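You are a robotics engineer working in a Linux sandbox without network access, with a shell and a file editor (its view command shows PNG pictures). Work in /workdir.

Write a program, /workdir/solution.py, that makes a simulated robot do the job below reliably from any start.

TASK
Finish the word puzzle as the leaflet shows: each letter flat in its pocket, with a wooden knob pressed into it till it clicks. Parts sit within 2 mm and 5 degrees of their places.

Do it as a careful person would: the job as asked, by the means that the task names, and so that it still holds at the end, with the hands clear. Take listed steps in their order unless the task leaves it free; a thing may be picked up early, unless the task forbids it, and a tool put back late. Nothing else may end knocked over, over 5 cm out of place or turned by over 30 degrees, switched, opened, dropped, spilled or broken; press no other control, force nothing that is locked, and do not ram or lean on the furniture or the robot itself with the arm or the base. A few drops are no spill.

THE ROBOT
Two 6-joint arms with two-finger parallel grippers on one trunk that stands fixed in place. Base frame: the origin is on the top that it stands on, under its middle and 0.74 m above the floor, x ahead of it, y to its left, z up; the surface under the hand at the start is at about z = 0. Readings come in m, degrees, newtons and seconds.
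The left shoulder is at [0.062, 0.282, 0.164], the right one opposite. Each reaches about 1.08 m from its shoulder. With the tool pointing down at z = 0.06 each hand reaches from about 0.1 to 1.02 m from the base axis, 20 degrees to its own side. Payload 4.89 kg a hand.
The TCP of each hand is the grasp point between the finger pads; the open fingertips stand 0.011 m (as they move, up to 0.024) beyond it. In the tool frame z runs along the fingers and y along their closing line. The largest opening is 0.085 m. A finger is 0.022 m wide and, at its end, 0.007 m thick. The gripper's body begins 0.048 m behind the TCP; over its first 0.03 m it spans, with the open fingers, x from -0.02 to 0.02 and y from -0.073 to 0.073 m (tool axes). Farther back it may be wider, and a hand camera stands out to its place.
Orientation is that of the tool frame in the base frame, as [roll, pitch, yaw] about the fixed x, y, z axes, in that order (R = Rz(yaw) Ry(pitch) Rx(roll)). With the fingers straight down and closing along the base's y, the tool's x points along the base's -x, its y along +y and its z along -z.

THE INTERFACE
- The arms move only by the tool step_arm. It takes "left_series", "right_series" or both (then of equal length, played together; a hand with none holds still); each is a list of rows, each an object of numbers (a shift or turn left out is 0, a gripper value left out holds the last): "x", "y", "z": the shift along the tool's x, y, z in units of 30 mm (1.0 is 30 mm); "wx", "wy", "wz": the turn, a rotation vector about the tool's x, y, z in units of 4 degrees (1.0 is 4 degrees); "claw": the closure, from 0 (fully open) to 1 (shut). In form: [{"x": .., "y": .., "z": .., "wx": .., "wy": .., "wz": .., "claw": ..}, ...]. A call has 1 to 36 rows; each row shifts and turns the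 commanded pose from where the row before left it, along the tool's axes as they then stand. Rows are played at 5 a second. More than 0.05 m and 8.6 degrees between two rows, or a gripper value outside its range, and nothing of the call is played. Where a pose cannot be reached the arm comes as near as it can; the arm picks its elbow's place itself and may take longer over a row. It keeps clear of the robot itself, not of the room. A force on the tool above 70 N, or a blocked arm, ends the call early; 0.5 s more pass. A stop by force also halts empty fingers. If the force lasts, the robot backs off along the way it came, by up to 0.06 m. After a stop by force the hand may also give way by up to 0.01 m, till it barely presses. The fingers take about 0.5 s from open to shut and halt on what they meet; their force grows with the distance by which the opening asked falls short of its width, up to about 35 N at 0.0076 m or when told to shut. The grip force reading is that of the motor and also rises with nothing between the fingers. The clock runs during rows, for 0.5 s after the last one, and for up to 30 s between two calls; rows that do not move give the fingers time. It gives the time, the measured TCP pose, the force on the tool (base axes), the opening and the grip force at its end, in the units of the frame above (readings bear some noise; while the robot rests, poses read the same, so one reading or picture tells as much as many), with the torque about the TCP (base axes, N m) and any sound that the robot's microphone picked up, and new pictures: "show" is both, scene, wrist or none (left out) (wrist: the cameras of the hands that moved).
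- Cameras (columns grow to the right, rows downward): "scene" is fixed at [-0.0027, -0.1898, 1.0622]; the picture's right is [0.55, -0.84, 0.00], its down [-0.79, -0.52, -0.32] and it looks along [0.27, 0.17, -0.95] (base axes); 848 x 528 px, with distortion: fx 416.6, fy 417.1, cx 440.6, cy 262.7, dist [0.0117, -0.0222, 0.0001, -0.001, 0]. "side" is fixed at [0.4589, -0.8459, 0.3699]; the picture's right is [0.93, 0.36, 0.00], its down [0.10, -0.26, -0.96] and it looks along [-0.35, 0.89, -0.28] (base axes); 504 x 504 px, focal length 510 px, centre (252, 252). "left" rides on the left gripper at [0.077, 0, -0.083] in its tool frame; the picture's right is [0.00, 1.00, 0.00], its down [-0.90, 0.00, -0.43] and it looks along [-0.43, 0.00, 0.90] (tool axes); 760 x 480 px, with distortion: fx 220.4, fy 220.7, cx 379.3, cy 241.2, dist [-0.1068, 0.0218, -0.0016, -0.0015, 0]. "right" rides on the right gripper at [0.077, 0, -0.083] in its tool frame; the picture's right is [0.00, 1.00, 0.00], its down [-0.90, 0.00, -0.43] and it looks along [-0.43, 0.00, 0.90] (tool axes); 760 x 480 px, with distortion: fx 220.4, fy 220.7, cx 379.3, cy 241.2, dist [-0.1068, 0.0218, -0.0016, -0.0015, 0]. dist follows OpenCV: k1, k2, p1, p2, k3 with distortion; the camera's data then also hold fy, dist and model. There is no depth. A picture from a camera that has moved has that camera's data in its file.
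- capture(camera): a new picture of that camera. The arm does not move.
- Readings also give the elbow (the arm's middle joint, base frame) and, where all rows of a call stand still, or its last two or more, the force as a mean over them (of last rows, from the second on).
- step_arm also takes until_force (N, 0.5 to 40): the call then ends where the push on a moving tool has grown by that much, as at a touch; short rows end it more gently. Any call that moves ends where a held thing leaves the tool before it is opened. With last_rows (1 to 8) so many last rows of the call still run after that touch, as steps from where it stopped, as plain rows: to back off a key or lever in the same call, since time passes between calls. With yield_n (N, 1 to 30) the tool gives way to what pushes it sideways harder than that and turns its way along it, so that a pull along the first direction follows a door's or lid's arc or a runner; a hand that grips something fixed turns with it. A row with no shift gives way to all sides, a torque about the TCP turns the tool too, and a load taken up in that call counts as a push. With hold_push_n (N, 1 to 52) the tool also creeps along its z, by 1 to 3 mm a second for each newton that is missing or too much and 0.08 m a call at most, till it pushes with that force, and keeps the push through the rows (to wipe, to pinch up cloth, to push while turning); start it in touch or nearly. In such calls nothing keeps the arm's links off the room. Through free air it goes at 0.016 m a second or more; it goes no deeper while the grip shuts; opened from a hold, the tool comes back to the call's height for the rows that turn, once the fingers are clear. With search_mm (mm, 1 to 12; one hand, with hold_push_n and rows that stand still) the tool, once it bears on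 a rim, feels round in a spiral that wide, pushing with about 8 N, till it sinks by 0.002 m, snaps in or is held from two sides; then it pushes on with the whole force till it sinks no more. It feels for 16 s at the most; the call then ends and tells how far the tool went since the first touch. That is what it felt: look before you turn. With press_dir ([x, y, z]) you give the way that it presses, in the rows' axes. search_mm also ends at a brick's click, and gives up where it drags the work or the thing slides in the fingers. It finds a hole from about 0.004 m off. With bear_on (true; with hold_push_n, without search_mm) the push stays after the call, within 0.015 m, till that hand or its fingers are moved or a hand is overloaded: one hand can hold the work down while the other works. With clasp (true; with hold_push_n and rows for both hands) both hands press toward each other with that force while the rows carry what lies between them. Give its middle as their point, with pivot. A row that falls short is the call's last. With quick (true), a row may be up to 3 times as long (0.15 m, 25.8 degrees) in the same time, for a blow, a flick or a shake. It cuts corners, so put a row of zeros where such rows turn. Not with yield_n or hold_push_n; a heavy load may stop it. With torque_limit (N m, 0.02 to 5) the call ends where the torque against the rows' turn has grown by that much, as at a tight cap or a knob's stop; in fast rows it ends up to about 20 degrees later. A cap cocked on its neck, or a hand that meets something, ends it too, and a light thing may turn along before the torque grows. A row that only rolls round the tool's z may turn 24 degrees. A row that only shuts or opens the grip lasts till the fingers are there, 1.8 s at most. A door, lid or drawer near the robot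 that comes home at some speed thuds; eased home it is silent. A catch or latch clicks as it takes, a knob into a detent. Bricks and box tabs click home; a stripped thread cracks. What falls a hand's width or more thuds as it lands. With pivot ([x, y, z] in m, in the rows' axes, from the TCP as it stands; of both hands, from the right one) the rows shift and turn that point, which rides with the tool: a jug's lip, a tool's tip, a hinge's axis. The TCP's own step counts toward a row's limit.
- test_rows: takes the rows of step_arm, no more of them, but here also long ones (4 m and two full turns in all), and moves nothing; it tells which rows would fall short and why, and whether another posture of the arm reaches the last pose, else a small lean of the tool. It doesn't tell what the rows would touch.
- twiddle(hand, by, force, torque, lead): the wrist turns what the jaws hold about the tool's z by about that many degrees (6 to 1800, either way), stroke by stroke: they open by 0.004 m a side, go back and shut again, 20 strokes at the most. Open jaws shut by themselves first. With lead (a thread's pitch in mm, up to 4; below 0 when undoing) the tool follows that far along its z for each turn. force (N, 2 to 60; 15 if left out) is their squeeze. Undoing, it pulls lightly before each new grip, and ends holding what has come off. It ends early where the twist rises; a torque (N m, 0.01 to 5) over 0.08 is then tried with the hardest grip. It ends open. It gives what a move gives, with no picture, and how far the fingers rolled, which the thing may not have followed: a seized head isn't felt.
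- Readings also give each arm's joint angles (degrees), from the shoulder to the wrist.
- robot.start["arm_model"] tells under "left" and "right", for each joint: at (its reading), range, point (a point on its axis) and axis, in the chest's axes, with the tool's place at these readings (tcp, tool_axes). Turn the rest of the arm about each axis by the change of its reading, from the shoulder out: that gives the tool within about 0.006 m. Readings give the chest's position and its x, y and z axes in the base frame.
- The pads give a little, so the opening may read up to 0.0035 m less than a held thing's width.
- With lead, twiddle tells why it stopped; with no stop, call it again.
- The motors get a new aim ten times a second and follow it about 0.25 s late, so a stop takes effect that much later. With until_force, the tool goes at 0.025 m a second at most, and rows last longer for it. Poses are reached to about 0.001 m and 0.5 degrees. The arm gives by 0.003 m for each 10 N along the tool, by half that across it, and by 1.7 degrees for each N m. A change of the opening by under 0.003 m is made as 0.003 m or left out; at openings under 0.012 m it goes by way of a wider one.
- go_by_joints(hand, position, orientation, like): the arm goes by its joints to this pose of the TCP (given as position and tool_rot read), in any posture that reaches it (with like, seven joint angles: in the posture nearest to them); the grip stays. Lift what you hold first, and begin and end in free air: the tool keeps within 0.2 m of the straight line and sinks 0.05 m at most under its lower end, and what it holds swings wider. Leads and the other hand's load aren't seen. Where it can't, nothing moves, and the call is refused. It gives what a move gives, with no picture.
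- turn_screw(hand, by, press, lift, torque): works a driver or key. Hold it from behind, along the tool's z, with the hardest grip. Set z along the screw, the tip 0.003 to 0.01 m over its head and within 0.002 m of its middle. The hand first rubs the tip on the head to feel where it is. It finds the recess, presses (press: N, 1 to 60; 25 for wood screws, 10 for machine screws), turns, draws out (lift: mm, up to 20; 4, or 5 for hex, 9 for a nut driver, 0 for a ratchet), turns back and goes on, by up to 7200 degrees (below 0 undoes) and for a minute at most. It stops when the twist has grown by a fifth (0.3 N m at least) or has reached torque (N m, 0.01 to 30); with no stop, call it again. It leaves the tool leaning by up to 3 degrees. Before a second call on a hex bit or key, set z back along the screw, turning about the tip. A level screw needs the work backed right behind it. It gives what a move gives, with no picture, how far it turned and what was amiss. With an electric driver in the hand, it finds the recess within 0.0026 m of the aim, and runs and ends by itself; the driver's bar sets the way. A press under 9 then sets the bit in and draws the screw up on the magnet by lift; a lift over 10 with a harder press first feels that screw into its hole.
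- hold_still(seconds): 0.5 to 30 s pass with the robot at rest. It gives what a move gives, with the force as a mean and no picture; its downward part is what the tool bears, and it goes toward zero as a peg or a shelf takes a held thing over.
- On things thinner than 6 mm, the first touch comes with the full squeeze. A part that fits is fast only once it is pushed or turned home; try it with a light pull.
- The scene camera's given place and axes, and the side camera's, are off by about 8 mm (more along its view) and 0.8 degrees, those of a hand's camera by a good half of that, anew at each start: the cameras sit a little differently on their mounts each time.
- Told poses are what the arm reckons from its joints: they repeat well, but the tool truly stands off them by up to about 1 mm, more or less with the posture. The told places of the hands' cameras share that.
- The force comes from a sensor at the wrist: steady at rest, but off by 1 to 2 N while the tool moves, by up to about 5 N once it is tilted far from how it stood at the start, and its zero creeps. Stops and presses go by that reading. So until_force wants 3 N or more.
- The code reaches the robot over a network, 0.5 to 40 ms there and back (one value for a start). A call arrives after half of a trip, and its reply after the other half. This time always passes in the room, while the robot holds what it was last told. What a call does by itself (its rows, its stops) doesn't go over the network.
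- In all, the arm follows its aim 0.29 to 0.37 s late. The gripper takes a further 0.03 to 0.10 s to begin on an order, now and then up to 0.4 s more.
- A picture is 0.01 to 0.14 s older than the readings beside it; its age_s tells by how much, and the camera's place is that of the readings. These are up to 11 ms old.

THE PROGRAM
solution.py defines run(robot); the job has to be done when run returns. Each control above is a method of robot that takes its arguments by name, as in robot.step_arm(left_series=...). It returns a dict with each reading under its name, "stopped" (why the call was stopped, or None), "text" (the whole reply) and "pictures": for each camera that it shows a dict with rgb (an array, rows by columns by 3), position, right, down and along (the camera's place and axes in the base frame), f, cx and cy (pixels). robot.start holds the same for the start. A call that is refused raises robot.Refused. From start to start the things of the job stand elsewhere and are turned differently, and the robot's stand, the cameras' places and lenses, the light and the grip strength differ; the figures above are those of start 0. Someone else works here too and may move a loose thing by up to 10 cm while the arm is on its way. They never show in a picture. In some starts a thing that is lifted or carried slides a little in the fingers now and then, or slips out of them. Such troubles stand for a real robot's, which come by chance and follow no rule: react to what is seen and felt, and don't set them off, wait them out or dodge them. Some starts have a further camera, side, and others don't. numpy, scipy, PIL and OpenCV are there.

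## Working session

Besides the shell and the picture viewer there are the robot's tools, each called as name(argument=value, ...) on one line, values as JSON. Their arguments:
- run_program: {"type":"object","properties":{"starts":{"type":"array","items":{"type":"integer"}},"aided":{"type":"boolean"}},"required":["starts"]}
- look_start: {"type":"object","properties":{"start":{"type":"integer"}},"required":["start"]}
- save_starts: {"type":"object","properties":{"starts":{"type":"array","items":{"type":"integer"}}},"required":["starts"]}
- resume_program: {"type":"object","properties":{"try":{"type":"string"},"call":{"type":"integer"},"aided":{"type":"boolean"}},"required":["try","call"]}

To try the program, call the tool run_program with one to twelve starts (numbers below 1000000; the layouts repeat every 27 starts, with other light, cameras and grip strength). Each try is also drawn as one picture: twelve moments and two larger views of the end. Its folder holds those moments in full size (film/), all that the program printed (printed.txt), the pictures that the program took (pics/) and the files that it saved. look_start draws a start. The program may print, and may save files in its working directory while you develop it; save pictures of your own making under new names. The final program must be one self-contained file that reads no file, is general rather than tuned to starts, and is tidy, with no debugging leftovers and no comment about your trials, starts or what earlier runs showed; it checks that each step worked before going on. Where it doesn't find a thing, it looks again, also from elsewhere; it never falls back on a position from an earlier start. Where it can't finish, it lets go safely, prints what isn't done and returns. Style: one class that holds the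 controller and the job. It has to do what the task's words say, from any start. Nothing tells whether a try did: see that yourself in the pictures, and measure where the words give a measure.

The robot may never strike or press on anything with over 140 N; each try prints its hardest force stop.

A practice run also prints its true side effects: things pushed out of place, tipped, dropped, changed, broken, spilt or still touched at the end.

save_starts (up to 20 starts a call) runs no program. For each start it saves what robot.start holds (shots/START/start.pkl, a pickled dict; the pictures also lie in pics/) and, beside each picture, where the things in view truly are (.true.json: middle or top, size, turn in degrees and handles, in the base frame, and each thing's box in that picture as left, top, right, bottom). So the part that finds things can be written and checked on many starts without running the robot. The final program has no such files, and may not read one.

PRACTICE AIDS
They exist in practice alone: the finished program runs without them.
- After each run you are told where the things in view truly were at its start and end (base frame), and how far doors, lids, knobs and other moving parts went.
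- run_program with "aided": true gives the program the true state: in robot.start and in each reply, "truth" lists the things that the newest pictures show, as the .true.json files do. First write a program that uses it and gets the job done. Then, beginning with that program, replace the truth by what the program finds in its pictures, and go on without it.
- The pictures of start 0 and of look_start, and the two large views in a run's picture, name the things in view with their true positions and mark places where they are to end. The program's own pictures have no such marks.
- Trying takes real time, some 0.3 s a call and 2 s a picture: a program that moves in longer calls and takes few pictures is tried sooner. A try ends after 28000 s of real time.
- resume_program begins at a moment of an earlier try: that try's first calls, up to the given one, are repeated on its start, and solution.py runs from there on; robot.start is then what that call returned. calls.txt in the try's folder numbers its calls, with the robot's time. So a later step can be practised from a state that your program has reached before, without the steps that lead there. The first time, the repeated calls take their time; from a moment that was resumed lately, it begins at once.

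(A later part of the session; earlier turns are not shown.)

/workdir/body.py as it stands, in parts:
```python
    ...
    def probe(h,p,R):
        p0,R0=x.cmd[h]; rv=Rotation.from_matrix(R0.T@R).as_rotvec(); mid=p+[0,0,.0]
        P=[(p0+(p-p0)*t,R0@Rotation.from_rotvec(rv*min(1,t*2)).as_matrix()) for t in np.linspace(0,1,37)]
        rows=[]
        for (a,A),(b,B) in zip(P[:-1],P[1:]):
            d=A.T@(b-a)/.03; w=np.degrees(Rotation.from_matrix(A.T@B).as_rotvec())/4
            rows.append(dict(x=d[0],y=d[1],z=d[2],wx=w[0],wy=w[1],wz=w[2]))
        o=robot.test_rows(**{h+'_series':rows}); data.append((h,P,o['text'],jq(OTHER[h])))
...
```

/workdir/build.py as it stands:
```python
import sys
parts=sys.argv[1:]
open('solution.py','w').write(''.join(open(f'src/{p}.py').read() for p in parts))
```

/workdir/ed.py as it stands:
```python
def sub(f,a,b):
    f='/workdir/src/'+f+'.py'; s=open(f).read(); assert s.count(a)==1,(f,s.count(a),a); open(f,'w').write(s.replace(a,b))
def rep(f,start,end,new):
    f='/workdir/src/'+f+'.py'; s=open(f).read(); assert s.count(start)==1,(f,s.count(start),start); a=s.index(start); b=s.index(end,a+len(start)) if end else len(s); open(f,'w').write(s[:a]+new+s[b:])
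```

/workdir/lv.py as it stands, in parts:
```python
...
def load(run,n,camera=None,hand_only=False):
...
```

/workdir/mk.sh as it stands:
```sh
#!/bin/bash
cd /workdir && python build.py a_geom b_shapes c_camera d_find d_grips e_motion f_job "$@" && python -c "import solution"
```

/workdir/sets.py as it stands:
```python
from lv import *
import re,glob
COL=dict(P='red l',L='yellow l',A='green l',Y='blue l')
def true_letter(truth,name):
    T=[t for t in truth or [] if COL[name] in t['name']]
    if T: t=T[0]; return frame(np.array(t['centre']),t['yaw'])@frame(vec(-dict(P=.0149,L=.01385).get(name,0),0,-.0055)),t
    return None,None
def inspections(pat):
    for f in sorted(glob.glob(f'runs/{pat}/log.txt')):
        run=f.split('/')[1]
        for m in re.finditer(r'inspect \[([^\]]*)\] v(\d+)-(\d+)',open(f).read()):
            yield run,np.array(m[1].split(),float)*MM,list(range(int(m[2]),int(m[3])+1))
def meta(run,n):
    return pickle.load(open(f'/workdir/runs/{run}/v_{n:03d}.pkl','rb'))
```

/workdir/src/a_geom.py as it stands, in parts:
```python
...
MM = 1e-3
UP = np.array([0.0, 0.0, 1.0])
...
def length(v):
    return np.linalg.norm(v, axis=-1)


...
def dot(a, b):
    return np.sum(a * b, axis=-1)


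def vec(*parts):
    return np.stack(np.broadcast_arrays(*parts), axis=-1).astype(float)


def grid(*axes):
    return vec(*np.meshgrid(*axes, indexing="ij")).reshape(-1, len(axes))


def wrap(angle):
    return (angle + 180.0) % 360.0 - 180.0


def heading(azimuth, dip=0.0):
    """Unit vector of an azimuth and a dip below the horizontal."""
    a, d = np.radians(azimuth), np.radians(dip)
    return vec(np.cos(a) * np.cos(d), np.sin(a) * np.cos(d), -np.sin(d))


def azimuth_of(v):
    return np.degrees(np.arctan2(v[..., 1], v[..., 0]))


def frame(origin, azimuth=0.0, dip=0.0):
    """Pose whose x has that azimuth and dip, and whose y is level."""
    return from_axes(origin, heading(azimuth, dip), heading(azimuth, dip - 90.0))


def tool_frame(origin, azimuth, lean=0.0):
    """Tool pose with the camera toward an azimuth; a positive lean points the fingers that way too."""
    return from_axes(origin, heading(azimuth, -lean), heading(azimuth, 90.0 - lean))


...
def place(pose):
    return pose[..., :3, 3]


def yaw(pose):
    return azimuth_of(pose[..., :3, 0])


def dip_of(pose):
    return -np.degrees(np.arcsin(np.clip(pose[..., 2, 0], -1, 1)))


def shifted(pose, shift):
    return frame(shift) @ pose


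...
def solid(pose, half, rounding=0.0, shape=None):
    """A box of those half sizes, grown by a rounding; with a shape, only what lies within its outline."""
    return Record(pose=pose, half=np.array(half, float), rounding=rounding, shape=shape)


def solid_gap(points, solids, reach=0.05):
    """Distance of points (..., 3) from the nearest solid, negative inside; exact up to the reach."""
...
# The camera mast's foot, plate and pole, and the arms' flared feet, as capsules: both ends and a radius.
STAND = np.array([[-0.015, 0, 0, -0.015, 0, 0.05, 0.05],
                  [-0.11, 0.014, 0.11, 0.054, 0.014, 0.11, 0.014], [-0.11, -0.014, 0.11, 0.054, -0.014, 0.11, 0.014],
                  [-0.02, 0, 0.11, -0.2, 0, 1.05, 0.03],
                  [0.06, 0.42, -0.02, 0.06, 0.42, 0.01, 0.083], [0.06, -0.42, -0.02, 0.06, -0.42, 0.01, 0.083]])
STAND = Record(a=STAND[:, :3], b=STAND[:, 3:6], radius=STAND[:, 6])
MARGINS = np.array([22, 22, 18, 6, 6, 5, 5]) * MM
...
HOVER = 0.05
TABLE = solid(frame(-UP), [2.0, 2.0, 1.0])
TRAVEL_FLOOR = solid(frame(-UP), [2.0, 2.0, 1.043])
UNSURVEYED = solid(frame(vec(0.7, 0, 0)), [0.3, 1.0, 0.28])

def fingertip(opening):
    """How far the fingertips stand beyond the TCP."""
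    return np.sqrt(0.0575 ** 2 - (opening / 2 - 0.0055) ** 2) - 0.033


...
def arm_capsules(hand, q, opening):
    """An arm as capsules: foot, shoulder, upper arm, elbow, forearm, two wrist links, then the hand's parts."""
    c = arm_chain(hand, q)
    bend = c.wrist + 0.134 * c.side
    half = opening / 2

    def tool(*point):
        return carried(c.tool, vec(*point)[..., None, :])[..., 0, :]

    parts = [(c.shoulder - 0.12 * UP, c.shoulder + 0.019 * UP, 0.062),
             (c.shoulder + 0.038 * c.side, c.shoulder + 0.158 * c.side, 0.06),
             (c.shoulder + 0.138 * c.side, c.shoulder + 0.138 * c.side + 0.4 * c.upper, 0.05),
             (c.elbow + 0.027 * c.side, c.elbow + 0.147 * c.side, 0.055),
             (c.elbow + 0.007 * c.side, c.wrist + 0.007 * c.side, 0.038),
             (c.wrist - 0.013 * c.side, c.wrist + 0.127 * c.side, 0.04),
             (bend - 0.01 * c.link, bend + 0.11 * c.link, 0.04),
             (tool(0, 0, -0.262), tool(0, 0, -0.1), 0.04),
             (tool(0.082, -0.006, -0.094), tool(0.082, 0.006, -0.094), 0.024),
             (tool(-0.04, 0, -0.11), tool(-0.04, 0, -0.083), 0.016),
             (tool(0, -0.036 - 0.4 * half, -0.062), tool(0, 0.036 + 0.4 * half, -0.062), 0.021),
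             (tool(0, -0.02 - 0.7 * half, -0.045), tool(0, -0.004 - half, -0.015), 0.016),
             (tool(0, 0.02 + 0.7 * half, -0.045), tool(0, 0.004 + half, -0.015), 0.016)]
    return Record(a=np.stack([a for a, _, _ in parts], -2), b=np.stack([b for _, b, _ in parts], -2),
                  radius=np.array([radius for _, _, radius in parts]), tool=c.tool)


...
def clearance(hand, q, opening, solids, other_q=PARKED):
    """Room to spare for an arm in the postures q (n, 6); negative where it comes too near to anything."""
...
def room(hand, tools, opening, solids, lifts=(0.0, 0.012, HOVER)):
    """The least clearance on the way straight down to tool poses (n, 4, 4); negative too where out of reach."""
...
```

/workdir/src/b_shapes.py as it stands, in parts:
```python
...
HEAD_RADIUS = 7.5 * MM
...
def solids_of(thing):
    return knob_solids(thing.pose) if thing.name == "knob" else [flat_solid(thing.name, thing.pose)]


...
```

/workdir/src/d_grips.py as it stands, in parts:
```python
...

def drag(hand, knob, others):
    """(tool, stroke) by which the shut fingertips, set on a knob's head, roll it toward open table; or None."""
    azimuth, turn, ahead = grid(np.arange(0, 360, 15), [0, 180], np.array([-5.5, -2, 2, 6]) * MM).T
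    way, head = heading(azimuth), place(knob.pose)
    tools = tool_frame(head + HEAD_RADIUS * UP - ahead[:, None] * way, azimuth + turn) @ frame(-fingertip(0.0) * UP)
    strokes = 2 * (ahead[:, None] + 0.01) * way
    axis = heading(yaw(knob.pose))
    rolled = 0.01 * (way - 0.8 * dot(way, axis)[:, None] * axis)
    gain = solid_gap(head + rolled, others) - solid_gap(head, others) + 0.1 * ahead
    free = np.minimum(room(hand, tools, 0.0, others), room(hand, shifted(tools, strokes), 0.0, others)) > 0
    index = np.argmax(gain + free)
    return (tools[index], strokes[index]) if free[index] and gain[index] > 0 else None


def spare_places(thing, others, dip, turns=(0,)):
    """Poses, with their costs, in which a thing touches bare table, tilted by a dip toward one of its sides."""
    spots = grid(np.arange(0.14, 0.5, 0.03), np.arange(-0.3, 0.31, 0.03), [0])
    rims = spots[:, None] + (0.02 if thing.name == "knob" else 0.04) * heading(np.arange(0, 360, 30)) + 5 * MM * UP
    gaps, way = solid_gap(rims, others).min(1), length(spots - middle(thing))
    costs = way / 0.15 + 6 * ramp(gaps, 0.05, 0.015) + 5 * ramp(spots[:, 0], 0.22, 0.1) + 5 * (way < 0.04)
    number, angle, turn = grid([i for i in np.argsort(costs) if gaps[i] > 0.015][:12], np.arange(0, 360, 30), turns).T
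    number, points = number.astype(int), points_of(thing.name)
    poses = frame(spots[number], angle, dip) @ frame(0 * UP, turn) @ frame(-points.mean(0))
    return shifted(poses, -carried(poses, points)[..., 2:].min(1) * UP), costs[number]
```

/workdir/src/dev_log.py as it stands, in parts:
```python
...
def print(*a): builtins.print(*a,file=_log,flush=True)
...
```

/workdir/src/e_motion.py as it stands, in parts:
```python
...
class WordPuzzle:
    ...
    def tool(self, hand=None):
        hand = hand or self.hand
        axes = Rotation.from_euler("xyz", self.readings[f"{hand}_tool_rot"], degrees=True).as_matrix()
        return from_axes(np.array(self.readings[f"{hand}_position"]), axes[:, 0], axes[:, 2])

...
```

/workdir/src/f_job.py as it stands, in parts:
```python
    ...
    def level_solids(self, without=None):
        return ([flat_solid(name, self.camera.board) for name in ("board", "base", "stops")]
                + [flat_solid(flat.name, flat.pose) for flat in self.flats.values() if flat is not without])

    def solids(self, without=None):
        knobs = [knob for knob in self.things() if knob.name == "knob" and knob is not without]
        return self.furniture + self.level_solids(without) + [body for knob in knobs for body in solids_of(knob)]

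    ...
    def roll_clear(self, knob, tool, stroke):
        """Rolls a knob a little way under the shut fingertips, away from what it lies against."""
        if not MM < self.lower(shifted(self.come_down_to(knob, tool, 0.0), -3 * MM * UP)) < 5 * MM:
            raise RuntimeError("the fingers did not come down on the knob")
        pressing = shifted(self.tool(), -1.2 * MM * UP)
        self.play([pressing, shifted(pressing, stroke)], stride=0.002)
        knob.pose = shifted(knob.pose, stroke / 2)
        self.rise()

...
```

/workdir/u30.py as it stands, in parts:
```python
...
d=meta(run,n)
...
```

```bash
cd /workdir && cat u44.py; echo ------; cat u42.py; echo -----; cat xp.py; echo ----; cat u30.py; echo ----; cat src/dev_log.py
```

```text
from sets import *
from scipy.optimize import differential_evolution
P=pickle.load(open('runs/021_start7/probe.pkl','rb'))
ok=np.array(['every row is in reach' in t for h,T,q,t in P]); T=np.array([p[1] for p in P]); q=np.array([p[2] for p in P])
short=np.array([float(m[1]) if (m:=re.search(r'short by ([\d.]+) m',p[3])) else 0 for p in P])
use=q[:,0]<86
print(use.sum(),ok[use].sum(), 'q1 ok max',np.sort(q[ok,0])[-8:])
def seg(a,b): return carried(T,np.array([a],float))[:,0],carried(T,np.array([b],float))[:,0]
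def gap(x):
    s0,h,R1,y,s1,R2=x
    g1=segment_gap(*seg((0,0,-s0),(0,0,-.25)),vec(0,0,0),vec(0,0,h))-R1
    g2=segment_gap(*seg((0,-y,-s1),(0,y,-s1)),vec(0,0,0),vec(0,0,h))-R2
    return np.minimum(g1,g2)
def loss(x):
    g=gap(x)[use]; s=np.where(ok[use],1,-1); return (1/(1+np.exp(np.clip(s*g/.001,-50,50)))).sum()
for seed in range(3):
    r=differential_evolution(loss,[(-.02,.1),(0,.4),(.05,.15),(0,.07),(-.02,.08),(.04,.13)],seed=seed,maxiter=150,popsize=20)
    g=gap(r.x); print(r.x*1e3,r.fun,((g>0)!=ok)[use].sum())
np.set_printoptions(precision=0)
bad=np.flatnonzero(((g>0)!=ok)&use)
for i in bad: print(ok[i],P[i][0],np.array([g[i]*1e3,short[i]*1e3,length(place(T[i])[:2])*1e3,azimuth_of(place(T[i])),wrap(yaw(T[i])-azimuth_of(place(T[i]))),-dip_of(T[i])]),q[i])
------
from sets import *
P=pickle.load(open('runs/021_start7/probe.pkl','rb'))
R=[]
for h,T,q,t in P:
    ok='every row is in reach' in t
    m=re.search(r'short by ([\d.]+) m',t)
    fp=carried(T,finger_points(.03)); d=length(fp[:,:2]).min()
    tip=carried(T,vec(0,0,[fingertip(.03)]))[0]
    arm=arm_capsules(h,q[None],.03)
    foot=Record(a=np.array([[0,0,0.]]),b=np.array([[0,0,.05]]),radius=np.array([.05]))
    R.append((ok,d*1e3,length(tip[:2])*1e3,length(place(T)[:2])*1e3,azimuth_of(place(T)),wrap(yaw(T)-azimuth_of(place(T))),-dip_of(T),q[0],h=='left',
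      capsule_gap(arm,np.s_[7:],foot,np.s_[:])[0]*1e3,capsule_gap(arm,np.s_[4:],STAND,np.s_[1:3])[0]*1e3,capsule_gap(arm,np.s_[4:],STAND,np.s_[3:4])[0]*1e3,capsule_gap(arm,np.s_[2:4],STAND,np.s_[3:4])[0]*1e3,float(m[1])*1e3 if m else 0))
R=np.array(R); np.set_printoptions(precision=0)
print('ok dmin tip tcp bearing relaz lean q1 left | foot plate pole elbow short')
A=R[R[:,0]>0]; print(A[np.argsort(A[:,1])][:22]); print('ok mins',A.min(0))
B=R[R[:,0]==0]; print(B[np.argsort(-B[:,1])][:22])
-----
# xp.py RUN N [expfile]: build a solution that restores the state saved with picture N (resume at the call printed)
import sys,pickle,base64,zlib,subprocess
run,n=sys.argv[1],int(sys.argv[2])
d=pickle.load(open(f'runs/{run}/v_{n:03d}.pkl','rb')); d.pop('pic')
caps=[l.split()[0] for l in open(f'runs/{run}/calls.txt') if 'capture' in l]
first=min(int(f[2:5]) for f in __import__('os').listdir(f'runs/{run}') if f.startswith('v_'))
ns=len([f for f in __import__('os').listdir(f'runs/{run}') if f.startswith('v_')])
subprocess.run(['./mk.sh','dev_log'],check=True)
s=open('solution.py').read()+f'''
import base64,zlib
_S=pickle.loads(zlib.decompress(base64.b64decode({base64.b64encode(zlib.compress(pickle.dumps(d)))!r})))
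def restore(robot):
    c=Dev(robot); d=_S; c.hand=d['hand']; c.cameras.update(d.get('cameras',{{}})); c.cameras[c.hand]=d['camera']; c.n={n}+1
    for k in ('flats','knobs','fixed','furniture','held'): setattr(c,k,d[k])
    c.opening[c.hand]=0.0 if c.held else d['w']
    if c.held: c.load=carried(c.held.pose,points_of(c.held.thing.name))
    return c
def run(robot):
    c=restore(robot); t=time.process_time()
    try: experiment(c)
    except Exception: print(traceback.format_exc()); builtins.print('CRASH',traceback.format_exc()[-300:])
    builtins.print('done',''.join(c.fixed),'t',c.readings['time_s'],'pics',c.n)
'''+(open(sys.argv[3]).read() if len(sys.argv)>3 else 'def experiment(c): c.resume()\n')
open('solution.py','w').write(s); print('resume at call',caps[n-first+len(caps)-ns])
----
from sets import *
# replan at a logged moment: u30.py RUN n name
run,n,name=sys.argv[1],int(sys.argv[2]),sys.argv[3]
d=meta(run,n)
c=WordPuzzle.__new__(WordPuzzle)
for k in ('cameras','flats','knobs','fixed','furniture','hand'): setattr(c,k,d[k])
c.setbacks=0; c.failed_grips=[]; c.random=np.random.default_rng(0)
th=c.flats[name] if name in WORD else min(c.knobs,key=lambda k:length(middle(k)[:2]-np.array(eval(name))*1e-3))
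o=c.solids(th)
def show(w):
    if not w: return None
    g=w[0]; con=carried(inverse(g.tool),middle(th)[None])[0]
    return f"az{yaw(g.tool):.0f} lean{-dip_of(g.tool):.0f} w{g.width*1e3:.1f} open{g.opening*1e3:.1f} cost{g.cost:.1f} low z {carried(g.tool,finger_points(g.width))[:,2].min()*1e3:.1f} tcp {place(inverse(th.pose)@g.tool)*1e3}"
print('home',show(c.way_home(th,o)))
for h in MIRROR: print(h,show(c.way_aside(h,th,o)), th.name=='knob' and (drag(h,th,o) or [0,0])[1])
----


import pickle,builtins,time,traceback,sys
_log=open('log.txt','w')
def print(*a): builtins.print(*a,file=_log,flush=True)
np.set_printoptions(precision=1,suppress=True,linewidth=200)
COL=dict(P='red l',L='yellow l',A='green l',Y='blue l',knob='wooden knob',block='block')
def _d(name,pose): return f"{name}({place(pose)[0]*1e3:.1f},{place(pose)[1]*1e3:.1f},{place(pose)[2]*1e3:.1f} y{yaw(pose):.1f} d{dip_of(pose):.1f}"+(f" r{np.degrees(np.arcsin(pose[2,1])):.1f})" if name!='knob' else ')')
_agreement=agreement
class Dev(WordPuzzle):
    n=0; truth=None; depth=0
    def err(self,name,pose):
        if not self.truth: return ''
        c=carried(pose,np.array([[dict(P=.0149,L=.01385,knob=.009).get(name,0),0,0 if name=='knob' else .0055]]))[0]
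        T=[t for t in self.truth if COL[name] in t['name'] and (name=='block' or 'block' not in t['name'])]
        if not T: return '[no truth]'
        t=min(T,key=lambda t:length(c-t['centre']))
        return f"[err {(c-t['centre'])*1e3} tyaw {t['yaw']} tilt {t['tilt']}]"
    def picture(self):
        cap=self.robot.capture; box={}
        class R:
            def capture(s,**k): box['o']=cap(**k); return box['o']
        rob,self.robot=self.robot,R()
        try: v=super().picture()
        finally: self.robot=rob
        o=box['o']; self.truth=o.get('truth') or None
        pic=dict(o['pictures'][self.hand]); pic['rgb']=cv2.imencode('.png',pic['rgb'])[1]
        pickle.dump(dict(pic=pic,tool=self.tool(),w=self.width(),hand=self.hand,tag=sys._getframe(1).f_code.co_name,truth=self.truth,q=self.joints(),camera=self.camera,cameras=self.cameras,flats=self.flats,knobs=self.knobs,fixed=self.fixed,furniture=self.furniture,held=self.held),open(f'v_{self.n:03d}.pkl','wb')); self.n+=1
        return v
    def send(self,rows,**k):
        r=super().send(rows,**k); st=r['stopped'] or ''
        if st or r.get('heard') or 'hold_push_n' in k:
            print('    send',*[f'{a}={b}' for a,b in k.items() if a!='press_dir'],'|','touch' if 'as much as was asked' in st else st[:90],'|',r.get('heard') or '',place(self.tool())*1e3,'w%.1f'%(self.width()*1e3),np.array(r.get(self.hand+'_mean force',r[self.hand+'_wrist_force'])))
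        return r
    def roll_clear(self,knob,tool,stroke):
        print('ROLL',_d('knob',knob.pose),stroke*1e3,f'v{self.n}'); super().roll_clear(knob,tool,stroke)
    def play(self,path,*a,**k):
        r=super().play(path,*a,**k)
        if not r and not self.readings['stopped']: print('    ASTRAY',to_twist(inverse(path[-1])@self.tool())*[1e3,1e3,1e3,1,1,1],self.joints())
        return r
    def travel(self,goal):
        r=super().travel(goal)
        if not r: print('    travel failed',goal)
        return r
    def calibrate(self,board):
        v=super().calibrate(board); b=self.camera.board
        print('calibrate',self.hand,len(v),b is not None and _d('B',b),to_twist(self.camera.correction)*[1e3,1e3,1e3,1,1,1]); return v
    def scan(self,views):
        super().scan(views)
        print('scan',len(views),*[_d(t.name,t.pose) for t in self.flats.values()],*[f"k{middle(k)*1e3}{k.rank:.2f}" for k in self.knobs],'furn',*[place(b.pose)*100 for b in self.furniture])
    def inspect(self,c):
        n=self.n; old=list(self.knobs); super().inspect(c)
        print(f"inspect {c*1e3} v{n}-{self.n-1} t{self.readings['time_s']}")
        for t in self.things():
            if t.fresh or (t.name=='knob' and not any(t is o for o in old) and not any(t is o for o in self.fixed.values())): print('   ',_d(t.name,t.pose),'seated' if getattr(t,'seated',0) else '',self.err(t.name,t.pose))
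    def take(self,thing,grip):
        print('take',self.hand,_d(thing.name,thing.pose),f"az{yaw(grip.tool):.0f} lean{-dip_of(grip.tool):.0f} w{grip.width*1e3:.1f} open{grip.opening*1e3:.1f} cost{grip.cost:.1f} v{self.n}")
        super().take(thing,grip); print('    holds w%.1f'%(self.width()*1e3),to_twist(inverse(grip.held)@self.held.pose)*[1e3,1e3,1e3,1,1,1])
    def lower(self,goal):
        r=super().lower(goal); print('    lower short %.1f'%(r*1e3),sys._getframe(1).f_code.co_name); return r
    def look_in_hand(self):
        p=self.held.pose
        try: return super().look_in_hand()
        finally: print(f'    in hand v{self.n-1} w{self.width()*1e3:.1f}',to_twist(inverse(p)@self.held.pose)*[1e3,1e3,1e3,1,1,1],_d(self.held.thing.name,self.held.thing.pose),self.err(self.held.thing.name,self.held.thing.pose))
    def aim_home(self,goal):
        b=self.camera.board; t=super().aim_home(goal); print('    board',to_twist(inverse(b)@self.camera.board)[[0,1,5]]*[1e3,1e3,1],f"az{yaw(t):.0f} lean{-dip_of(t):.0f}",place(t)*1e3); return t
    def press(self,knob,letter):
        print('press',letter.name); super().press(knob,letter); print('PRESSED',letter.name,letter.name in self.clicked,self.readings['time_s'])
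    def resume(self):
        self.recover() if self.held else 0; self.setbacks=0; self.survey=self.rise=lambda *a:0; t=self.travel; self.travel=lambda g:0; tt=self.take_turn
        def take_turn(h): self.hand=_S['hand']; del self.rise,self.travel,self.take_turn
        self.take_turn=take_turn; self.work()
def agreement(views,shape,pose):
    a=_agreement(views,shape,pose); f=sys._getframe(1).f_code.co_name
    if f in('come_down_to','look_in_hand','calibrate','look_over'): builtins.print(f' <{f[:4]} {a:.2f}>',file=_log,end='')
    return a
def run(robot):
    c=Dev(robot); t=time.process_time()
    try: c.run()
    except Exception: print(traceback.format_exc()); builtins.print('CRASH',traceback.format_exc()[-300:])
    builtins.print('done',''.join(c.fixed),'t',c.readings['time_s'],'pics',c.n,'cpu %.0f'%(time.process_time()-t))
```

```bash
cd /workdir && cat src/c_camera.py src/d_find.py
```

```text
# ---------------------------------------------------------------- pictures

# Log ratios red/green and green/blue against the table top; then where the likeness ramps up and down, as shares
# of that colour: from grey toward it, beyond it, and aside from it.
COLOURS = {"P": ((1.05, -0.08), (0.3, 0.65), (2.0, 3.0), (0.25, 0.45)),
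           "L": ((0.17, 1.1), (0.4, 0.7), (2.0, 3.0), (0.15, 0.3)),
           "A": ((-0.58, 0.63), (0.25, 0.65), (2.0, 3.0), (0.3, 0.55)),
           "Y": ((-0.37, -0.65), (0.25, 0.65), (2.0, 3.0), (0.3, 0.55)),
           "wood": ((0.14, 0.21), (0.25, 0.62), (1.7, 2.2), (0.28, 0.52)),
           "brown": ((0.28, 0.2), (0.3, 0.7), (1.6, 2.0), (0.25, 0.45))}
BALL = unit(np.delete(grid([-1, 0, 1], [-1, 0, 1], [-1, 0, 1]), 13, 0))


def ramp(value, start, end):
    return np.clip((value - start) / (end - start), 0, 1)


def make_view(picture, camera):
    """A picture with its camera's data, and a mask of where it is open to the table."""
    red, green, blue = cv2.split(cv2.GaussianBlur(np.log(picture["rgb"].astype(np.float32) + 4), (0, 0), 0.7))
    return Record(told=from_axes(np.array(picture["position"]), unit(picture["right"]), unit(picture["along"])),
                  focal=np.array([picture["f"], picture.get("fy", picture["f"])]), camera=camera, layers={},
                  centre=np.array([picture["cx"], picture["cy"]]), distortion=picture.get("dist", np.zeros(5)),
                  tint=np.dstack([red - green, green - blue]), light=(red + green + blue) / 3,
                  open=np.pad(np.ones_like(red)[2:-2, 2:-2], 2), backdrop=np.full_like(red, 99))


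def cover(view, pieces):
    """A view without what convex pieces, each given by its corners, hide in it."""
    mask, eye = np.ones_like(view.open), eye_pose(view)
    for piece in pieces:
        ahead = piece[unit(piece - place(eye)) @ eye[:3, 2] > 0.3]
        if len(ahead) > 2:
            cv2.fillConvexPoly(mask, cv2.convexHull(project(view, ahead).astype(np.int32)), 0)
    return altered(view, open=view.open * cv2.erode(mask, np.ones((5, 5))))


def with_backdrop(view, board, flats):
    """A view that knows by how many pixels each of its pixels lies outside the bare wood of the board."""
    def outlines(name, pose, level):
        return [np.int32(8 * project(view, carried(pose, loop + level * SHAPES[name].top * UP))) for loop in SHAPES[name].loops]

    wood = cv2.fillPoly(np.zeros(view.open.shape, np.uint8), outlines("board", board, 1.0), 1, shift=3)
    for flat, level in itertools.product(flats, (0.5, 0.75, 1.0)):
        cv2.fillPoly(wood, outlines(flat.name, flat.pose, level), 0, shift=3)
    return altered(view, backdrop=np.clip(signed_distance(wood), -99, 99))


def capsule_pieces(body, some):
    balls = np.linspace(body.a[some], body.b[some], 5, axis=1)[:, :, None] + body.radius[some, None, None, None] * BALL
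    balls[..., 2] = np.maximum(balls[..., 2], 2 * HEAD_RADIUS)
    return list(np.concatenate([balls[:, :-1], balls[:, 1:]], 2).reshape(-1, 2 * len(BALL), 3))


def solid_pieces(body):
    corners = grid([0, 1], [0, 1], [-1, 2])
    return [carried(body.pose, (cell + corners * 2 / 3) * (body.half + body.rounding))
            for cell in grid([-1, -1 / 3, 1 / 3], [-1, -1 / 3, 1 / 3], [-1 / 3])]


def eye_pose(view):
    """Where the camera of a view stood: its told pose, corrected by its calibration."""
    return view.told @ view.camera.correction


def project(view, points):
    """Pixel (column, row) of base-frame points; far outside the picture for those behind the camera."""
    pose = eye_pose(view)
    local = (points - place(pose)) @ pose[:3, :3]
    x, y = np.moveaxis(local[..., :2] / np.maximum(local[..., 2:], 1e-4), -1, 0)
    k1, k2, p1, p2, k3 = view.distortion
    rr = np.minimum(x * x + y * y, 100.0)
    gain = 1 + rr * (k1 + rr * (k2 + rr * k3))
    bent = vec(x * gain + 2 * p1 * x * y + p2 * (rr + 2 * x * x), y * gain + p1 * (rr + 2 * y * y) + 2 * p2 * x * y)
    return np.clip(bent * view.focal + view.centre, -1e4, 1e4).astype(np.float32)


def plane(centre, half, step):
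    """A level grid (nx, ny, 3) about a point."""
    x, y = (np.arange(-round(size / step), round(size / step) + 1) * step for size in np.broadcast_to(half, 2))
    return centre + vec(x[:, None], y, 0)


def table_tint(views, points):
    """The commonest tint over points of the table: the white balance of a camera."""
    seen = [(view, project(view, points)) for view in views]
    tints = np.concatenate([sample(view.tint, pixels)[sample(view.open, pixels) > 0.9] for view, pixels in seen])
    tint = np.median(tints, 0)
    for radius in (0.15, 0.1, 0.06):
        tint = np.median(tints[length(tints - tint) < radius], 0)
    return tint


def layers(view, colour):
    """How like a colour each pixel is, and an image that is higher on things of that colour than round them.

    Of a letter only the bright top face counts, without its walls and its hole.
    """
    if colour not in view.layers:
        (a, b), toward, beyond, aside = COLOURS[colour]
        share, off = cv2.split(cv2.transform(view.tint - view.camera.white.astype(np.float32),
                                             np.array([[a, b], [b, -a]]) / (a * a + b * b)))
        off = np.abs(cv2.GaussianBlur(off, (0, 0), 1.2))
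        field = like = ramp(share, *toward) * (1 - ramp(share, *beyond)) * (1 - ramp(off, *aside))
        shade = cv2.dilate(view.light - 3 * (like < 0.8), np.ones((9, 9) if colour in WORD else (21, 21))) - view.light
        if colour in WORD:
            field = like = like * ramp(shade, 0.9, 0.3)
        if colour == "wood":
            like = like * ramp(shade, 1.3, 0.8)
            field = ramp(share, *toward) * (1 - ramp(off, 0.8, 1.5)) + view.light
        view.layers[colour] = like, field - view.light * (colour == "brown")
    return view.layers[colour]


# ---------------------------------------------------------------- finding and fitting things

SOFT_SLOPE = {"wood": 30.0}


def evidence(views, measure, points):
    """The mean over views of measure(view, pixels) on a level grid, the nearer and steeper views counting more."""
    total, weights = 0.0, 1e-6
    for view in views:
        pixels, sight = project(view, points), place(eye_pose(view)) - points
        weight = (sample(view.open, pixels) * (sight[..., 2] / dot(sight, sight)) ** 3)[..., None]
        total, weights = total + weight * measure(view, pixels), weights + weight
    return np.float32(total / weights)


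def saturated_slope(values, step, soft):
    slope = np.dstack(np.gradient(cv2.GaussianBlur(values, (0, 0), 0.6), step))
    return slope / (length(slope)[..., None] + soft)


def peaks(scores, spacing, least, count):
    """Indices of the highest cells of a grid that top all those within a spacing."""
    window = np.ones((2 * int(spacing) + 1,) * 2)
    cells = np.argwhere((scores >= cv2.dilate(scores, window)) & (scores > least))
    return sorted(map(tuple, cells), key=lambda cell: -scores[cell])[:count]


def edges(view, shape, pose, reach):
    """For the contour points that a view shows: how far out the nearest edge lies, and how clear it is.

    The edges of the board's wood are not taken for a knob's, and against that wood a knob may be lighter or darker.
    """
    eye = place(eye_pose(view))
    points, normals = contour(shape, pose, eye)
    pixel = length(points - eye) / view.focal[0]
    spacing = np.maximum(reach, 1.5 * pixel)[:, None] / 8
    steps = np.arange(-10, 11)
    across = points[:, None] + (spacing * steps)[..., None] * normals[:, None]
    pixels = project(view, across)
    profile = sample(layers(view, shape.colour)[1], pixels, cv2.INTER_CUBIC)
    slope = (profile[:, :-4] + profile[:, 1:-3] - profile[:, 3:-1] - profile[:, 4:]) / (6 * spacing)
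    usable = np.ones(slope.shape, bool)
    if shape.loops is None:
        gap = sample(view.backdrop, pixels)
        inward, gap = (gap[:, :-4] - gap[:, 4:]) * pixel[:, None] > 1.2 * spacing, gap[:, 2:-2]
        usable = (np.abs(gap) > 3.3) | inward
        slope = cv2.GaussianBlur(slope * usable, (1, 5), 1.2)
        slope = np.where(gap < -3.3, np.abs(slope), slope * usable)
    slope, steps = np.maximum(slope, 0), steps[2:-2]
    clear = slope ** 2 / (slope ** 2 + SOFT_SLOPE.get(shape.colour, 60.0) ** 2)
    peak = (clear * (1 - 0.3 * (steps / 8) ** 2)).argmax(1)
    near = slope ** 3 * (np.abs(steps - steps[peak, None]) <= np.maximum(1.3 * pixel[:, None] / spacing, 1))
    offset = dot(near, steps) / (near.sum(1) + 1e-9) * spacing[:, 0]
    shown = (sample(view.open, pixels[:, 7:14]).min(1) > 0.9) & usable[:, 8]
    return Record(points=points[shown], normals=normals[shown], pixel=pixel[shown], offset=offset[shown],
                  clear=clear[np.arange(len(peak)), peak][shown], support=clear[shown, 6:11].max(1), share=shown.mean())


def lever(pose, points, normals):
    """How a twist in a pose's axes moves points along their normals."""
    return np.c_[normals @ pose[:3, :3], np.cross(points - place(pose), normals) @ pose[:3, :3] * np.radians(1)]


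FLAT = np.array([0.03, 0.03, 1e-6, 1e-3, 1e-3, 20.0])
LOOSE = np.array([0.01, 0.01, 0.01, 1e-3, 20.0, 30.0])
RESTING = np.array([0.01, 0.01, 0.3 * MM, 1e-3, 1.0, 30.0])
ASKEW = np.array([0.01, 0.01, 0.01, 10.0, 10.0, 10.0])
NEAR_FLAT = np.array([2 * MM, 2 * MM, 1e-6, 1e-3, 1e-3, 2.0])
NEAR_LYING = np.array([0.7 * MM, 0.7 * MM, 0.05 * MM, 1e-3, 0.2, 3.0])
STANDING = np.array([2 * MM, MM, MM, 1e-3, 2.0, 2.0])
BOARD_PLAY = np.array([0.2 * MM, 0.2 * MM, 1e-6, 1e-3, 1e-3, 0.1])
HELD_LETTER = np.array([MM, MM, 0.1 * MM, 0.5, 0.5, 2.0])
HELD_KNOB = np.array([0.3 * MM, 0.3 * MM, 0.1 * MM, 1e-3, 0.5, 1.0])
MOUNTING = np.array([0.005, 0.005, 0.005, 0.6, 0.6, 0.6])


def fit(views, shape, pose, freedom, reaches=(4, 3, 2, 1.5, 1.5), calibrate=False):
    """A pose moved onto the edges in the views, each of its six ways about as far as its freedom allows.

    With calibrate, the correction of the views' camera is fitted along with it.
    """
    camera, start = views[0].camera, pose
    spread = np.r_[freedom, MOUNTING if calibrate else np.full(6, 1e-9)]
    for reach in reaches:
        moved = np.r_[to_twist(inverse(start) @ pose), to_twist(camera.correction) * calibrate] / spread
        rows, offsets, weights, scales = [], [], [], []
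        for view in views:
            seen = edges(view, shape, pose, reach * MM)
            rows.append(np.c_[lever(pose, seen.points, seen.normals), -lever(eye_pose(view), seen.points, seen.normals)])
            offsets.append(seen.offset)
            weights.append(seen.clear ** 2 / seen.pixel ** 2 * 2)
            scales.append(np.maximum(seen.pixel * 0.7, reach * MM / 4))
        rows, offsets, weights, scales = (np.concatenate(a) for a in (rows, offsets, weights, scales))
        rows, change = rows * spread, np.zeros(12)
        for _ in range(4):
            trust = weights / (1 + ((offsets - rows @ change) / (scales * 2)) ** 2) ** 2
            change = np.linalg.solve((rows.T * trust) @ rows + np.eye(12), (rows.T * trust) @ offsets - moved)
        pose = pose @ from_twist(change[:6] * spread[:6])
        if calibrate:
            camera.correction = camera.correction @ from_twist(change[6:] * spread[6:])
    return pose


def agreement(views, shape, pose):
    """From 0 to 1, how well the views bear a pose out, the nearer ones counting more."""
    score, total = 0.0, 1e-9
    for view in views:
        seen = edges(view, shape, pose, 1.5 * MM)
        if seen.share > (0.08 if shape.lifted else 0.18):
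            inside = project(view, seen.points - seen.normals * 2.2 * MM)
            weight = seen.share / seen.pixel.mean() ** 3
            score += weight * (seen.support * sample(layers(view, shape.colour)[0], inside)).mean()
            total += weight
    return score / total


def find_flat(views, shape, centre, half, step, turn_step=10, side=FACE_UP):
    """The likeliest (agreement, pose) of a flat thing that lies within a half size of a point, with that side up."""
    def measure(view, pixels):
        like, field = (sample(layer, pixels) for layer in layers(view, shape.colour))
        return np.dstack([saturated_slope(field, step, 60.0), like])

    points, angles = plane(centre + shape.top * UP, half, step), np.arange(0, 360, turn_step)
    slope_x, slope_y, like = cv2.split(evidence(views, measure, points))
    loops = [carried(side, loop) for loop in shape.loops]
    rim = sum(length(loop - np.roll(loop, 1, 0)).sum() for loop in loops)
    image = (like - 1) / stencil(loops, 0, step).sum()
    image -= (np.gradient(slope_x, axis=0) + np.gradient(slope_y, axis=1)) * step / rim
    scores = np.array([cv2.filter2D(image, -1, stencil(loops, angle, step), borderType=cv2.BORDER_REPLICATE) for angle in angles])
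    poses = [fit(views, shape, frame(points[i, j] - shape.top * UP, angles[scores[:, i, j].argmax()]) @ side, FLAT)
             for i, j in peaks(scores.max(0), 6 * MM / step, -0.4, 3)]
    return best([(0.0, frame(centre))] + [(agreement(views, shape, pose), pose) for pose in poses])


def hand_pieces(opening):
    """Convex pieces, in the tool's axes, that cover what a hand's camera sees of that hand."""
    def bar(*ends):
        return np.linspace(*(grid([-x, x], [y0, y1], [z]) for x, y0, y1, z in ends), 8).reshape(-1, 3)

    half, tip = opening / 2, fingertip(opening)
    pad = bar((PAD_HALF_WIDTH, half, half + 0.008, tip), (PAD_HALF_WIDTH, half, half + 0.009, tip - 0.038))
    inner_link = bar((0.0125, half, half + 0.012, tip - 0.041), (0.02, 0.005, 0.026, -0.085))
    outer_link = bar((0.007, half + 0.01, half + 0.032, tip - 0.044), (0.007, 0.015, 0.072, -0.068 - 0.4 * half))
    body = bar((0.018, -0.027, 0.027, -0.053), (0.038, -0.04, 0.04, -0.08))
    return [body] + [piece * [1, side, 1] for piece in (pad, inner_link, outer_link) for side in (-1, 1)]


def best(rated_poses):
    return max(rated_poses, key=lambda pair: pair[0])


def fit_mounting(views, rough):
    """The board's pose, fitted together with the correction of the views' camera; None, and no correction, if that fails."""
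    shape, camera = SHAPES["board"], views[0].camera
    searched = (find_flat([view], shape, place(rough), 0.17, 2.5 * MM, 3)[1] for view in views[::-1])
    for guess in itertools.chain([rough], searched):
        for pose in (guess, guess @ frame(0 * UP, 180)):
            for count in range(1, len(views) + 1):
                pose = fit(views[:count], shape, pose, FLAT, (12, 8, 5, 3, 2), calibrate=True)
            pose = fit(views, shape, pose, FLAT, (2, 1.5, 1.5), calibrate=True)
            if agreement(views, shape, pose) > 0.8:
                return pose
            camera.correction = np.eye(4)
    return None


def afloat(points, solids):
    """From 0 to 1, how far a thing with these points is from resting on the table or on flat things."""
    sunk = (ground(points, solids, 2 * MM) - points[:, 2]).max()
    return ramp(max(solid_gap(points, solids + [TABLE]).min(), sunk), 2 * MM, 7 * MM)


def find_part(views, thing, board, solids):
    """(agreement, pose) of a flat part near where it was: on the table or the board, in its pocket, propped up or face down."""
    shape, floor, side = SHAPES[thing.name], middle(thing) * [1, 1, 0], side_of(thing)
    sides = (FACE_UP, FACE_DOWN) if thing.name in LOPSIDED else (side,)
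    by_board = thing.name in WORD and outline_gap(SHAPES["base"], carried(inverse(board), floor[None]))[0] < 0.05

    def rated(pose, doubt=0.0):
        return agreement(views, shape, pose) - doubt - afloat(carried(pose, points_of(thing.name)), solids), pose

    found = [rated(fit(views, shape, frame(place(thing.pose) * [1, 1, 0], yaw(thing.pose @ side)) @ side, FLAT))]
    if by_board:
        found.append(rated(fit(views, shape, board @ POCKET[thing.name] @ side, NEAR_FLAT)))
    if best(found)[0] < 0.8:
        found += [rated(find_flat(views, shape, floor + level * UP, 0.13, 2.5 * MM, side=side)[1], 0.03)
                  for level in (0.0, BOARD_TOP)[:1 + by_board] for side in sides]
    if thing.name in WORD:
        found += [rated(fit(views, shape, pose, ASKEW, (6, 5, 4, 3, 2, 1.5)), 0.06) for _, pose in found]
    return best(found)


def knob_spots(views, solids, centre, half, step):
    """(strength, point) of the wood-coloured spots with edges that the board does not account for, best first."""
    def measure(view, pixels):
        like, field = (sample(layer, pixels) for layer in layers(view, "wood"))
        blur = np.maximum(step * view.focal[0] / length(points - place(eye_pose(view))), 1)
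        apart = np.abs(sample(view.backdrop, pixels)) > 2.5 * blur
        edged = ramp(length(saturated_slope(field, step, 30.0)), 0.25, 0.75) * cv2.GaussianBlur(like, (0, 0), 1.0)
        return np.dstack([edged * apart, apart])

    points = plane(centre * [1, 1, 0], half, step)
    points[..., 2] = cv2.GaussianBlur(ground(points, solids, -2 * MM), (0, 0), 4 * MM / step) + 7 * MM
    edged, apart = cv2.split(cv2.GaussianBlur(evidence(views, measure, points), (0, 0), 5.5 * MM / step))
    strength = edged / (apart + 0.2)
    return [(strength[cell], points[cell]) for cell in peaks(strength, 9 * MM / step, 0.22, 10)]


def fit_knob(views, solids, spot):
    """(agreement, pose) of a knob at a spot: lying on what is under it, or else propped up or standing."""
    shape = SHAPES["knob"]

    def rated(pose, doubt=0.0):
        return agreement(views, shape, pose) - doubt - 0.5 * afloat(carried(pose, KNOB_POINTS), solids), pose

    def lying(pose, reaches):
        return fit(views, shape, rested(pose, solids), RESTING, reaches)

    def slid(pose):
        return [rated(lying(lying(pose @ frame(vec(slide * MM, 0, 0)), (2, 2)), (1.5, 1.5))) for slide in (-6, -3, 0, 3, 6)]

    guesses = [lying(frame(spot - 7 * MM * heading(angle), angle), (6, 4, 3)) for angle in range(0, 360, 30)]
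    guesses.sort(key=lambda pose: -rated(pose)[0])
    found = [result for pose in guesses[:3] for result in slid(pose)]
    if 0.45 < best(found)[0] < 0.95:
        found += [result for turn in (168, 180, 192)
                  for result in slid(best(found)[1] @ frame(vec(7 * MM, 0, 0), turn) @ frame(vec(-7 * MM, 0, 0)))]
    found += [rated(fit(views, shape, pose, LOOSE), 0.06) for pose in guesses[:3]]
    floor = spot * [1, 1, 0] + ground(spot[None], solids) * UP
    found += [rated(fit(views, shape, frame(floor + height * UP, 0, dip), LOOSE), 0.1)
              for height, dip in ((5 * MM, -90), (19 * MM, 90))]
    return best(found)


def same_knob(pose, other):
    return solid_gap(carried(pose, vec([0, 7, 14], 0, 0) * MM), knob_solids(other)).min() < 0


def fit_standing_knob(views, letter):
    """(agreement, pose) of a knob that stands in a letter's hole, straight or cocked."""
    leans = [(0, 0, PEG_ROOT), (0, 0, PEG_TIP - 2 * MM), *grid(np.arange(0, 360, 60), [10, 20], [PEG_TIP - 2 * MM])]
    guesses = [frame(hole_of(letter), azimuth, 90 - lean) @ frame(vec(-height, 0, 0)) for azimuth, lean, height in leans]
    poses = [fit(views, SHAPES["knob"], pose, STANDING, (3, 2, 1.5, 1.5)) for pose in guesses]
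    return best([(agreement(views, SHAPES["knob"], pose), pose) for pose in poses])


def find_knobs(views, solids, centre, half):
    """Poses of the knobs within a half size of a point."""
    found = [fit_knob(views, solids, spot) for _, spot in knob_spots(views, solids, centre, half, 1.2 * MM)[:5]]
    poses = []
    for score, pose in sorted(found, key=lambda pair: -pair[0]):
        doubt = 0.25 * ramp(length((place(pose) - centre)[:2]), 0.045, 0.08)
        if score - doubt > 0.62 and not any(same_knob(pose, other) for other in poses):
            poses.append(pose)
    return poses


def find_tall(views, bands, centre, angles, count):
    """(score, pose) of tall things, known by level bands (height, outlines) in which all views show the same edges."""
    step, scores = 4 * MM, 0.0
    for height, loops in bands:
        points = plane(centre + height * UP, (0.55, 0.8), step)
        pixels = [project(view, points) for view in views]
        shown = np.array([sample(view.open, at) for view, at in zip(views, pixels)])
        slopes = shown[..., None] * [saturated_slope(sample(view.light, at), step, 6.0) for view, at in zip(views, pixels)]
        shared = (dot(slopes.sum(0), slopes.sum(0)) - dot(slopes, slopes).sum(0)) / (shown.sum(0) ** 2 - shown.sum(0) + 2)
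        stencils = [stencil(loops, angle, step) for angle in angles]
        scores = scores + np.array([cv2.filter2D(np.float32(shared), -1, band / band.sum() / len(bands),
                                                 borderType=cv2.BORDER_CONSTANT) for band in stencils])
    return [(scores[:, i, j].max(), frame(points[i, j] * [1, 1, 0], angles[scores[:, i, j].argmax()]))
            for i, j in peaks(scores.max(0), 0.2 / step, 0.0, count)]


def rectangle(half_x, half_y, x=0.0):
    return vec(x + half_x * np.array([1, -1, -1, 1]), half_y * np.array([1, 1, -1, -1]), 0)


def find_furniture(views, board):
    """Solids round the leaflet, which leans back behind the board, and the supply boxes to either side."""
    centre, slope = place(board) + [0.1, 0, 0], np.tan(np.radians(LEAFLET_SLOPE))
    bands = [(z, [rectangle(2.5 * MM, LEAFLET_HALF[1], z / slope)]) for z in np.arange(0.015, 0.25, 0.02)]
    solids = [solid(foot @ frame(0 * UP, 0, -LEAFLET_SLOPE) @ frame(LEAFLET_HALF * [1, 0, -1]), LEAFLET_HALF + [0, 0.015, 0],
                    5 * MM) for _, foot in find_tall(views, bands, centre, np.arange(-36, 37, 2), 1)]
    for half in BOX_HALVES:
        rim = [rectangle(*half[:2] + 3 * MM), rectangle(*half[:2] - 3 * MM)]
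        solids += [solid(shifted(foot, half[2] * UP), half, 8 * MM)
                   for score, foot in find_tall(views, [(2 * half[2], rim)], centre, np.arange(0, 180, 3), 6)
                   if score > 0.12 and abs(place(foot)[1] - centre[1]) > 0.38]
    return solids
```

```bash
cd /workdir && cat ed.py && python - <<'E'
from ed import *
rep('a_geom','STAND = np.array([[-0.015','STAND = Record(','''STAND = np.array([[0, 0, 0, 0, 0, 0.04, 0.05],
                  [-0.11, 0.016, 0.098, 0.056, 0.016, 0.098, 0.014], [-0.11, -0.016, 0.098, 0.056, -0.016, 0.098, 0.014],
                  [-0.02, 0, 0.11, -0.2, 0, 1.05, 0.03],
                  [0.06, 0.42, -0.02, 0.06, 0.42, 0.01, 0.083], [0.06, -0.42, -0.02, 0.06, -0.42, 0.01, 0.083]])
''')
E
sed -n 128,150p src/a_geom.py; cat u43.py
```

```text
def sub(f,a,b):
    f='/workdir/src/'+f+'.py'; s=open(f).read(); assert s.count(a)==1,(f,s.count(a),a); open(f,'w').write(s.replace(a,b))
def rep(f,start,end,new):
    f='/workdir/src/'+f+'.py'; s=open(f).read(); assert s.count(start)==1,(f,s.count(start),start); a=s.index(start); b=s.index(end,a+len(start)) if end else len(s); open(f,'w').write(s[:a]+new+s[b:])
def outline_gap(shape, points):
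    """How far outside a flat shape's outline points lie, given in its own axes."""
    return sample(shape.distance, points[..., 1::-1] / MM + len(shape.distance) // 2)


def solid(pose, half, rounding=0.0, shape=None):
    """A box of those half sizes, grown by a rounding; with a shape, only what lies within its outline."""
    return Record(pose=pose, half=np.array(half, float), rounding=rounding, shape=shape)


def solid_gap(points, solids, reach=0.05):
    """Distance of points (..., 3) from the nearest solid, negative inside; exact up to the reach."""
    flat = points.reshape(-1, 3)
    gap = np.full(len(flat), reach)
    for body in solids:
        local = (flat - place(body.pose)) @ body.pose[:3, :3]
        out = np.abs(local) - body.half
        near = np.flatnonzero(np.maximum(np.maximum(out[:, 0], out[:, 1]), out[:, 2]) < body.rounding + reach)
        out = out[near] if body.shape is None else vec(outline_gap(body.shape, local[near]), out[near, 2])
        gap[near] = np.minimum(gap[near], length(np.maximum(out, 0)) + np.minimum(out.max(-1), 0) - body.rounding)
    return gap.reshape(points.shape[:-1])


from sets import *
ims=[]; labs=[]
def line(im,v,a,b,col):
    for u in project(v,np.linspace(a,b,40)): cv2.circle(im,tuple(np.round(u).astype(int)),1,col,-1)
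for n in (101,103,109,111,112,119):
    v=load('030_start137',n); im=draw(v,[],1)
    im=np.clip(im*1.5,0,255).astype(np.uint8)
    for z,col in ((.10,(0,255,0)),(.12,(255,0,255))):
        C=vec([.065,.065,-.13,-.13],[.027,-.027,-.027,.027],z)
        for i in range(4): line(im,v,C[i],C[(i+1)%4],col)
    for u in project(v,vec(0,0,.04)+.05*heading(np.arange(-180,180,4))): cv2.circle(im,tuple(np.round(u).astype(int)),1,(0,255,255),-1)
    ims.append(im); labs.append(n)
mont(ims,'v/a.png',2,760,labs)
```

```bash
cd /workdir && python - <<'E'
from ed import *
sub('a_geom','[-0.11, 0.016, 0.098, 0.056, 0.016, 0.098, 0.014], [-0.11, -0.016, 0.098, 0.056, -0.016, 0.098, 0.014],',
 '[-0.11, 0.018, 0.095, 0.058, 0.018, 0.095, 0.014], [-0.11, -0.018, 0.095, 0.058, -0.018, 0.095, 0.014],')
sub('a_geom','tool(0, -0.004 - half, -0.015), 0.016)','tool(0, -0.004 - half, 0), 0.016)')
sub('a_geom','tool(0, 0.004 + half, -0.015), 0.016)','tool(0, 0.004 + half, 0), 0.016)')
sub('a_geom','TABLE = solid(frame(-UP), [2.0, 2.0, 1.0])\n','TABLE = solid(frame(-UP), [2.0, 2.0, 1.0])\nMAST_FOOT = solid(frame(0.02 * UP), [0, 0, 0.02], STAND.radius[0])\n')
sub('f_job','        return self.furniture + self.level_solids(without) + [body for knob in knobs for body in solids_of(knob)]',
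 '        return [MAST_FOOT, *self.furniture, *self.level_solids(without), *(body for knob in knobs for body in solids_of(knob))]')
rep('d_grips','def drag(hand, knob, others):','def spare_places','''def drag(hand, knob, others):
    """(tool, stroke) by which the shut fingertips, set on a knob's head, roll it toward open table; or None."""
    azimuth, side, lean, ahead = grid(np.arange(0, 360, 15), [1, -1], [0, 15, 25], np.array([-5.5, -2, 2, 6]) * MM).T
    way, head = heading(azimuth), place(knob.pose)
    tools = tool_frame(head, azimuth + 180 * (side < 0), -side * lean) @ frame(-vec(side * ahead, 0, HEAD_RADIUS + fingertip(0.0)))
    strokes = (ahead[:, None] + 0.01) * (way + heading(azimuth, lean))
    axis = heading(yaw(knob.pose))
    rolled = 0.01 * (way - 0.8 * dot(way, axis)[:, None] * axis)
    gain = solid_gap(head + rolled, others) - solid_gap(head, others) + 0.1 * ahead - lean / 10 * MM
    free = np.minimum(room(hand, tools, 0.0, others), room(hand, shifted(tools, strokes), 0.0, others)) > 0
    index = np.argmax(gain + free)
    return (tools[index], strokes[index]) if free[index] and gain[index] > 0 else None


''')
sub('f_job','knob.pose = shifted(knob.pose, stroke / 2)','knob.pose = shifted(knob.pose, stroke * [0.5, 0.5, 0])')
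E
./mk.sh dev_log; cat > u45.py <<'E'
from sets import *
P=pickle.load(open('runs/021_start7/probe.pkl','rb'))
R=[]
for h,T,q,t in P:
    ok='every row is in reach' in t
    m=re.search(r'short by ([\d.]+) m',t)
    R.append((ok,clearance(h,q[None],.03,[])[0]*1e3,clearance(h,q[None],.0,[])[0]*1e3,length(place(T)[:2])*1e3,azimuth_of(place(T)),wrap(yaw(T)-azimuth_of(place(T))),-dip_of(T),q[0],h=='left',float(m[1])*1e3 if m else 0))
R=np.array(R); np.set_printoptions(precision=1)
print(len(R),R[:,0].sum(),'pred ok',(R[:,1]>0).sum(),'false ok',((R[:,1]>0)&(R[:,0]==0)).sum(),((R[:,2]>0)&(R[:,0]==0)).sum())
print(R[(R[:,2]>0)&(R[:,0]==0)])
E
python u45.py; python u30.py 030_start137 103 45,-34; ls runs/020_start7 | tail -5
```

```text
260 96.0 pred ok 57 false ok 6 14
[[   0.    -0.9    0.7   94.    -3.   -93.5   48.8   71.8    0.     7. ]
 [   0.     3.6    3.6  105.  -107.5   97.4   49.7  110.3    0.   157. ]
 [   0.    -2.6    3.3   89.3   11.6  -99.4   59.2   76.3    0.     7. ]
 [   0.     8.     8.   102.3  -80.9   96.8   54.   108.8    0.   150. ]
 [   0.   -10.9    1.4   77.9   18.1 -119.8   42.4   72.8    0.    22. ]
 [   0.    -1.2    3.7  104.6  -89.9   86.6   40.   103.4    0.   119. ]
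 [   0.    -2.1    3.3  100.7 -112.6  117.1   28.3  103.3    0.   129. ]
 [   0.    -0.2    4.7   90.1  112.6   52.8  -38.   108.1    1.   110. ]
 [   0.     3.5    3.5  105.   107.5 -117.6   49.7  113.8    1.   177. ]
 [   0.    -4.2    3.4   86.    83.6  112.3   29.4   52.3    1.     5. ]
 [   0.     7.2    8.    99.5  106.9 -120.9   32.7  104.7    1.   137. ]
 [   0.     0.6    5.1   93.   -57.7  -97.8   57.7   49.6    1.     4. ]
 [   0.     4.8    8.   104.6   89.9  -93.2   40.   104.1    1.   140. ]
 [   0.    -7.4    0.8   82.2   -7.3   64.7  -44.2   43.     1.     4. ]]
home None
right None 0
left None 0
v_245.pkl
v_246.pkl
v_247.pkl
v_248.pkl
v_249.pkl
```

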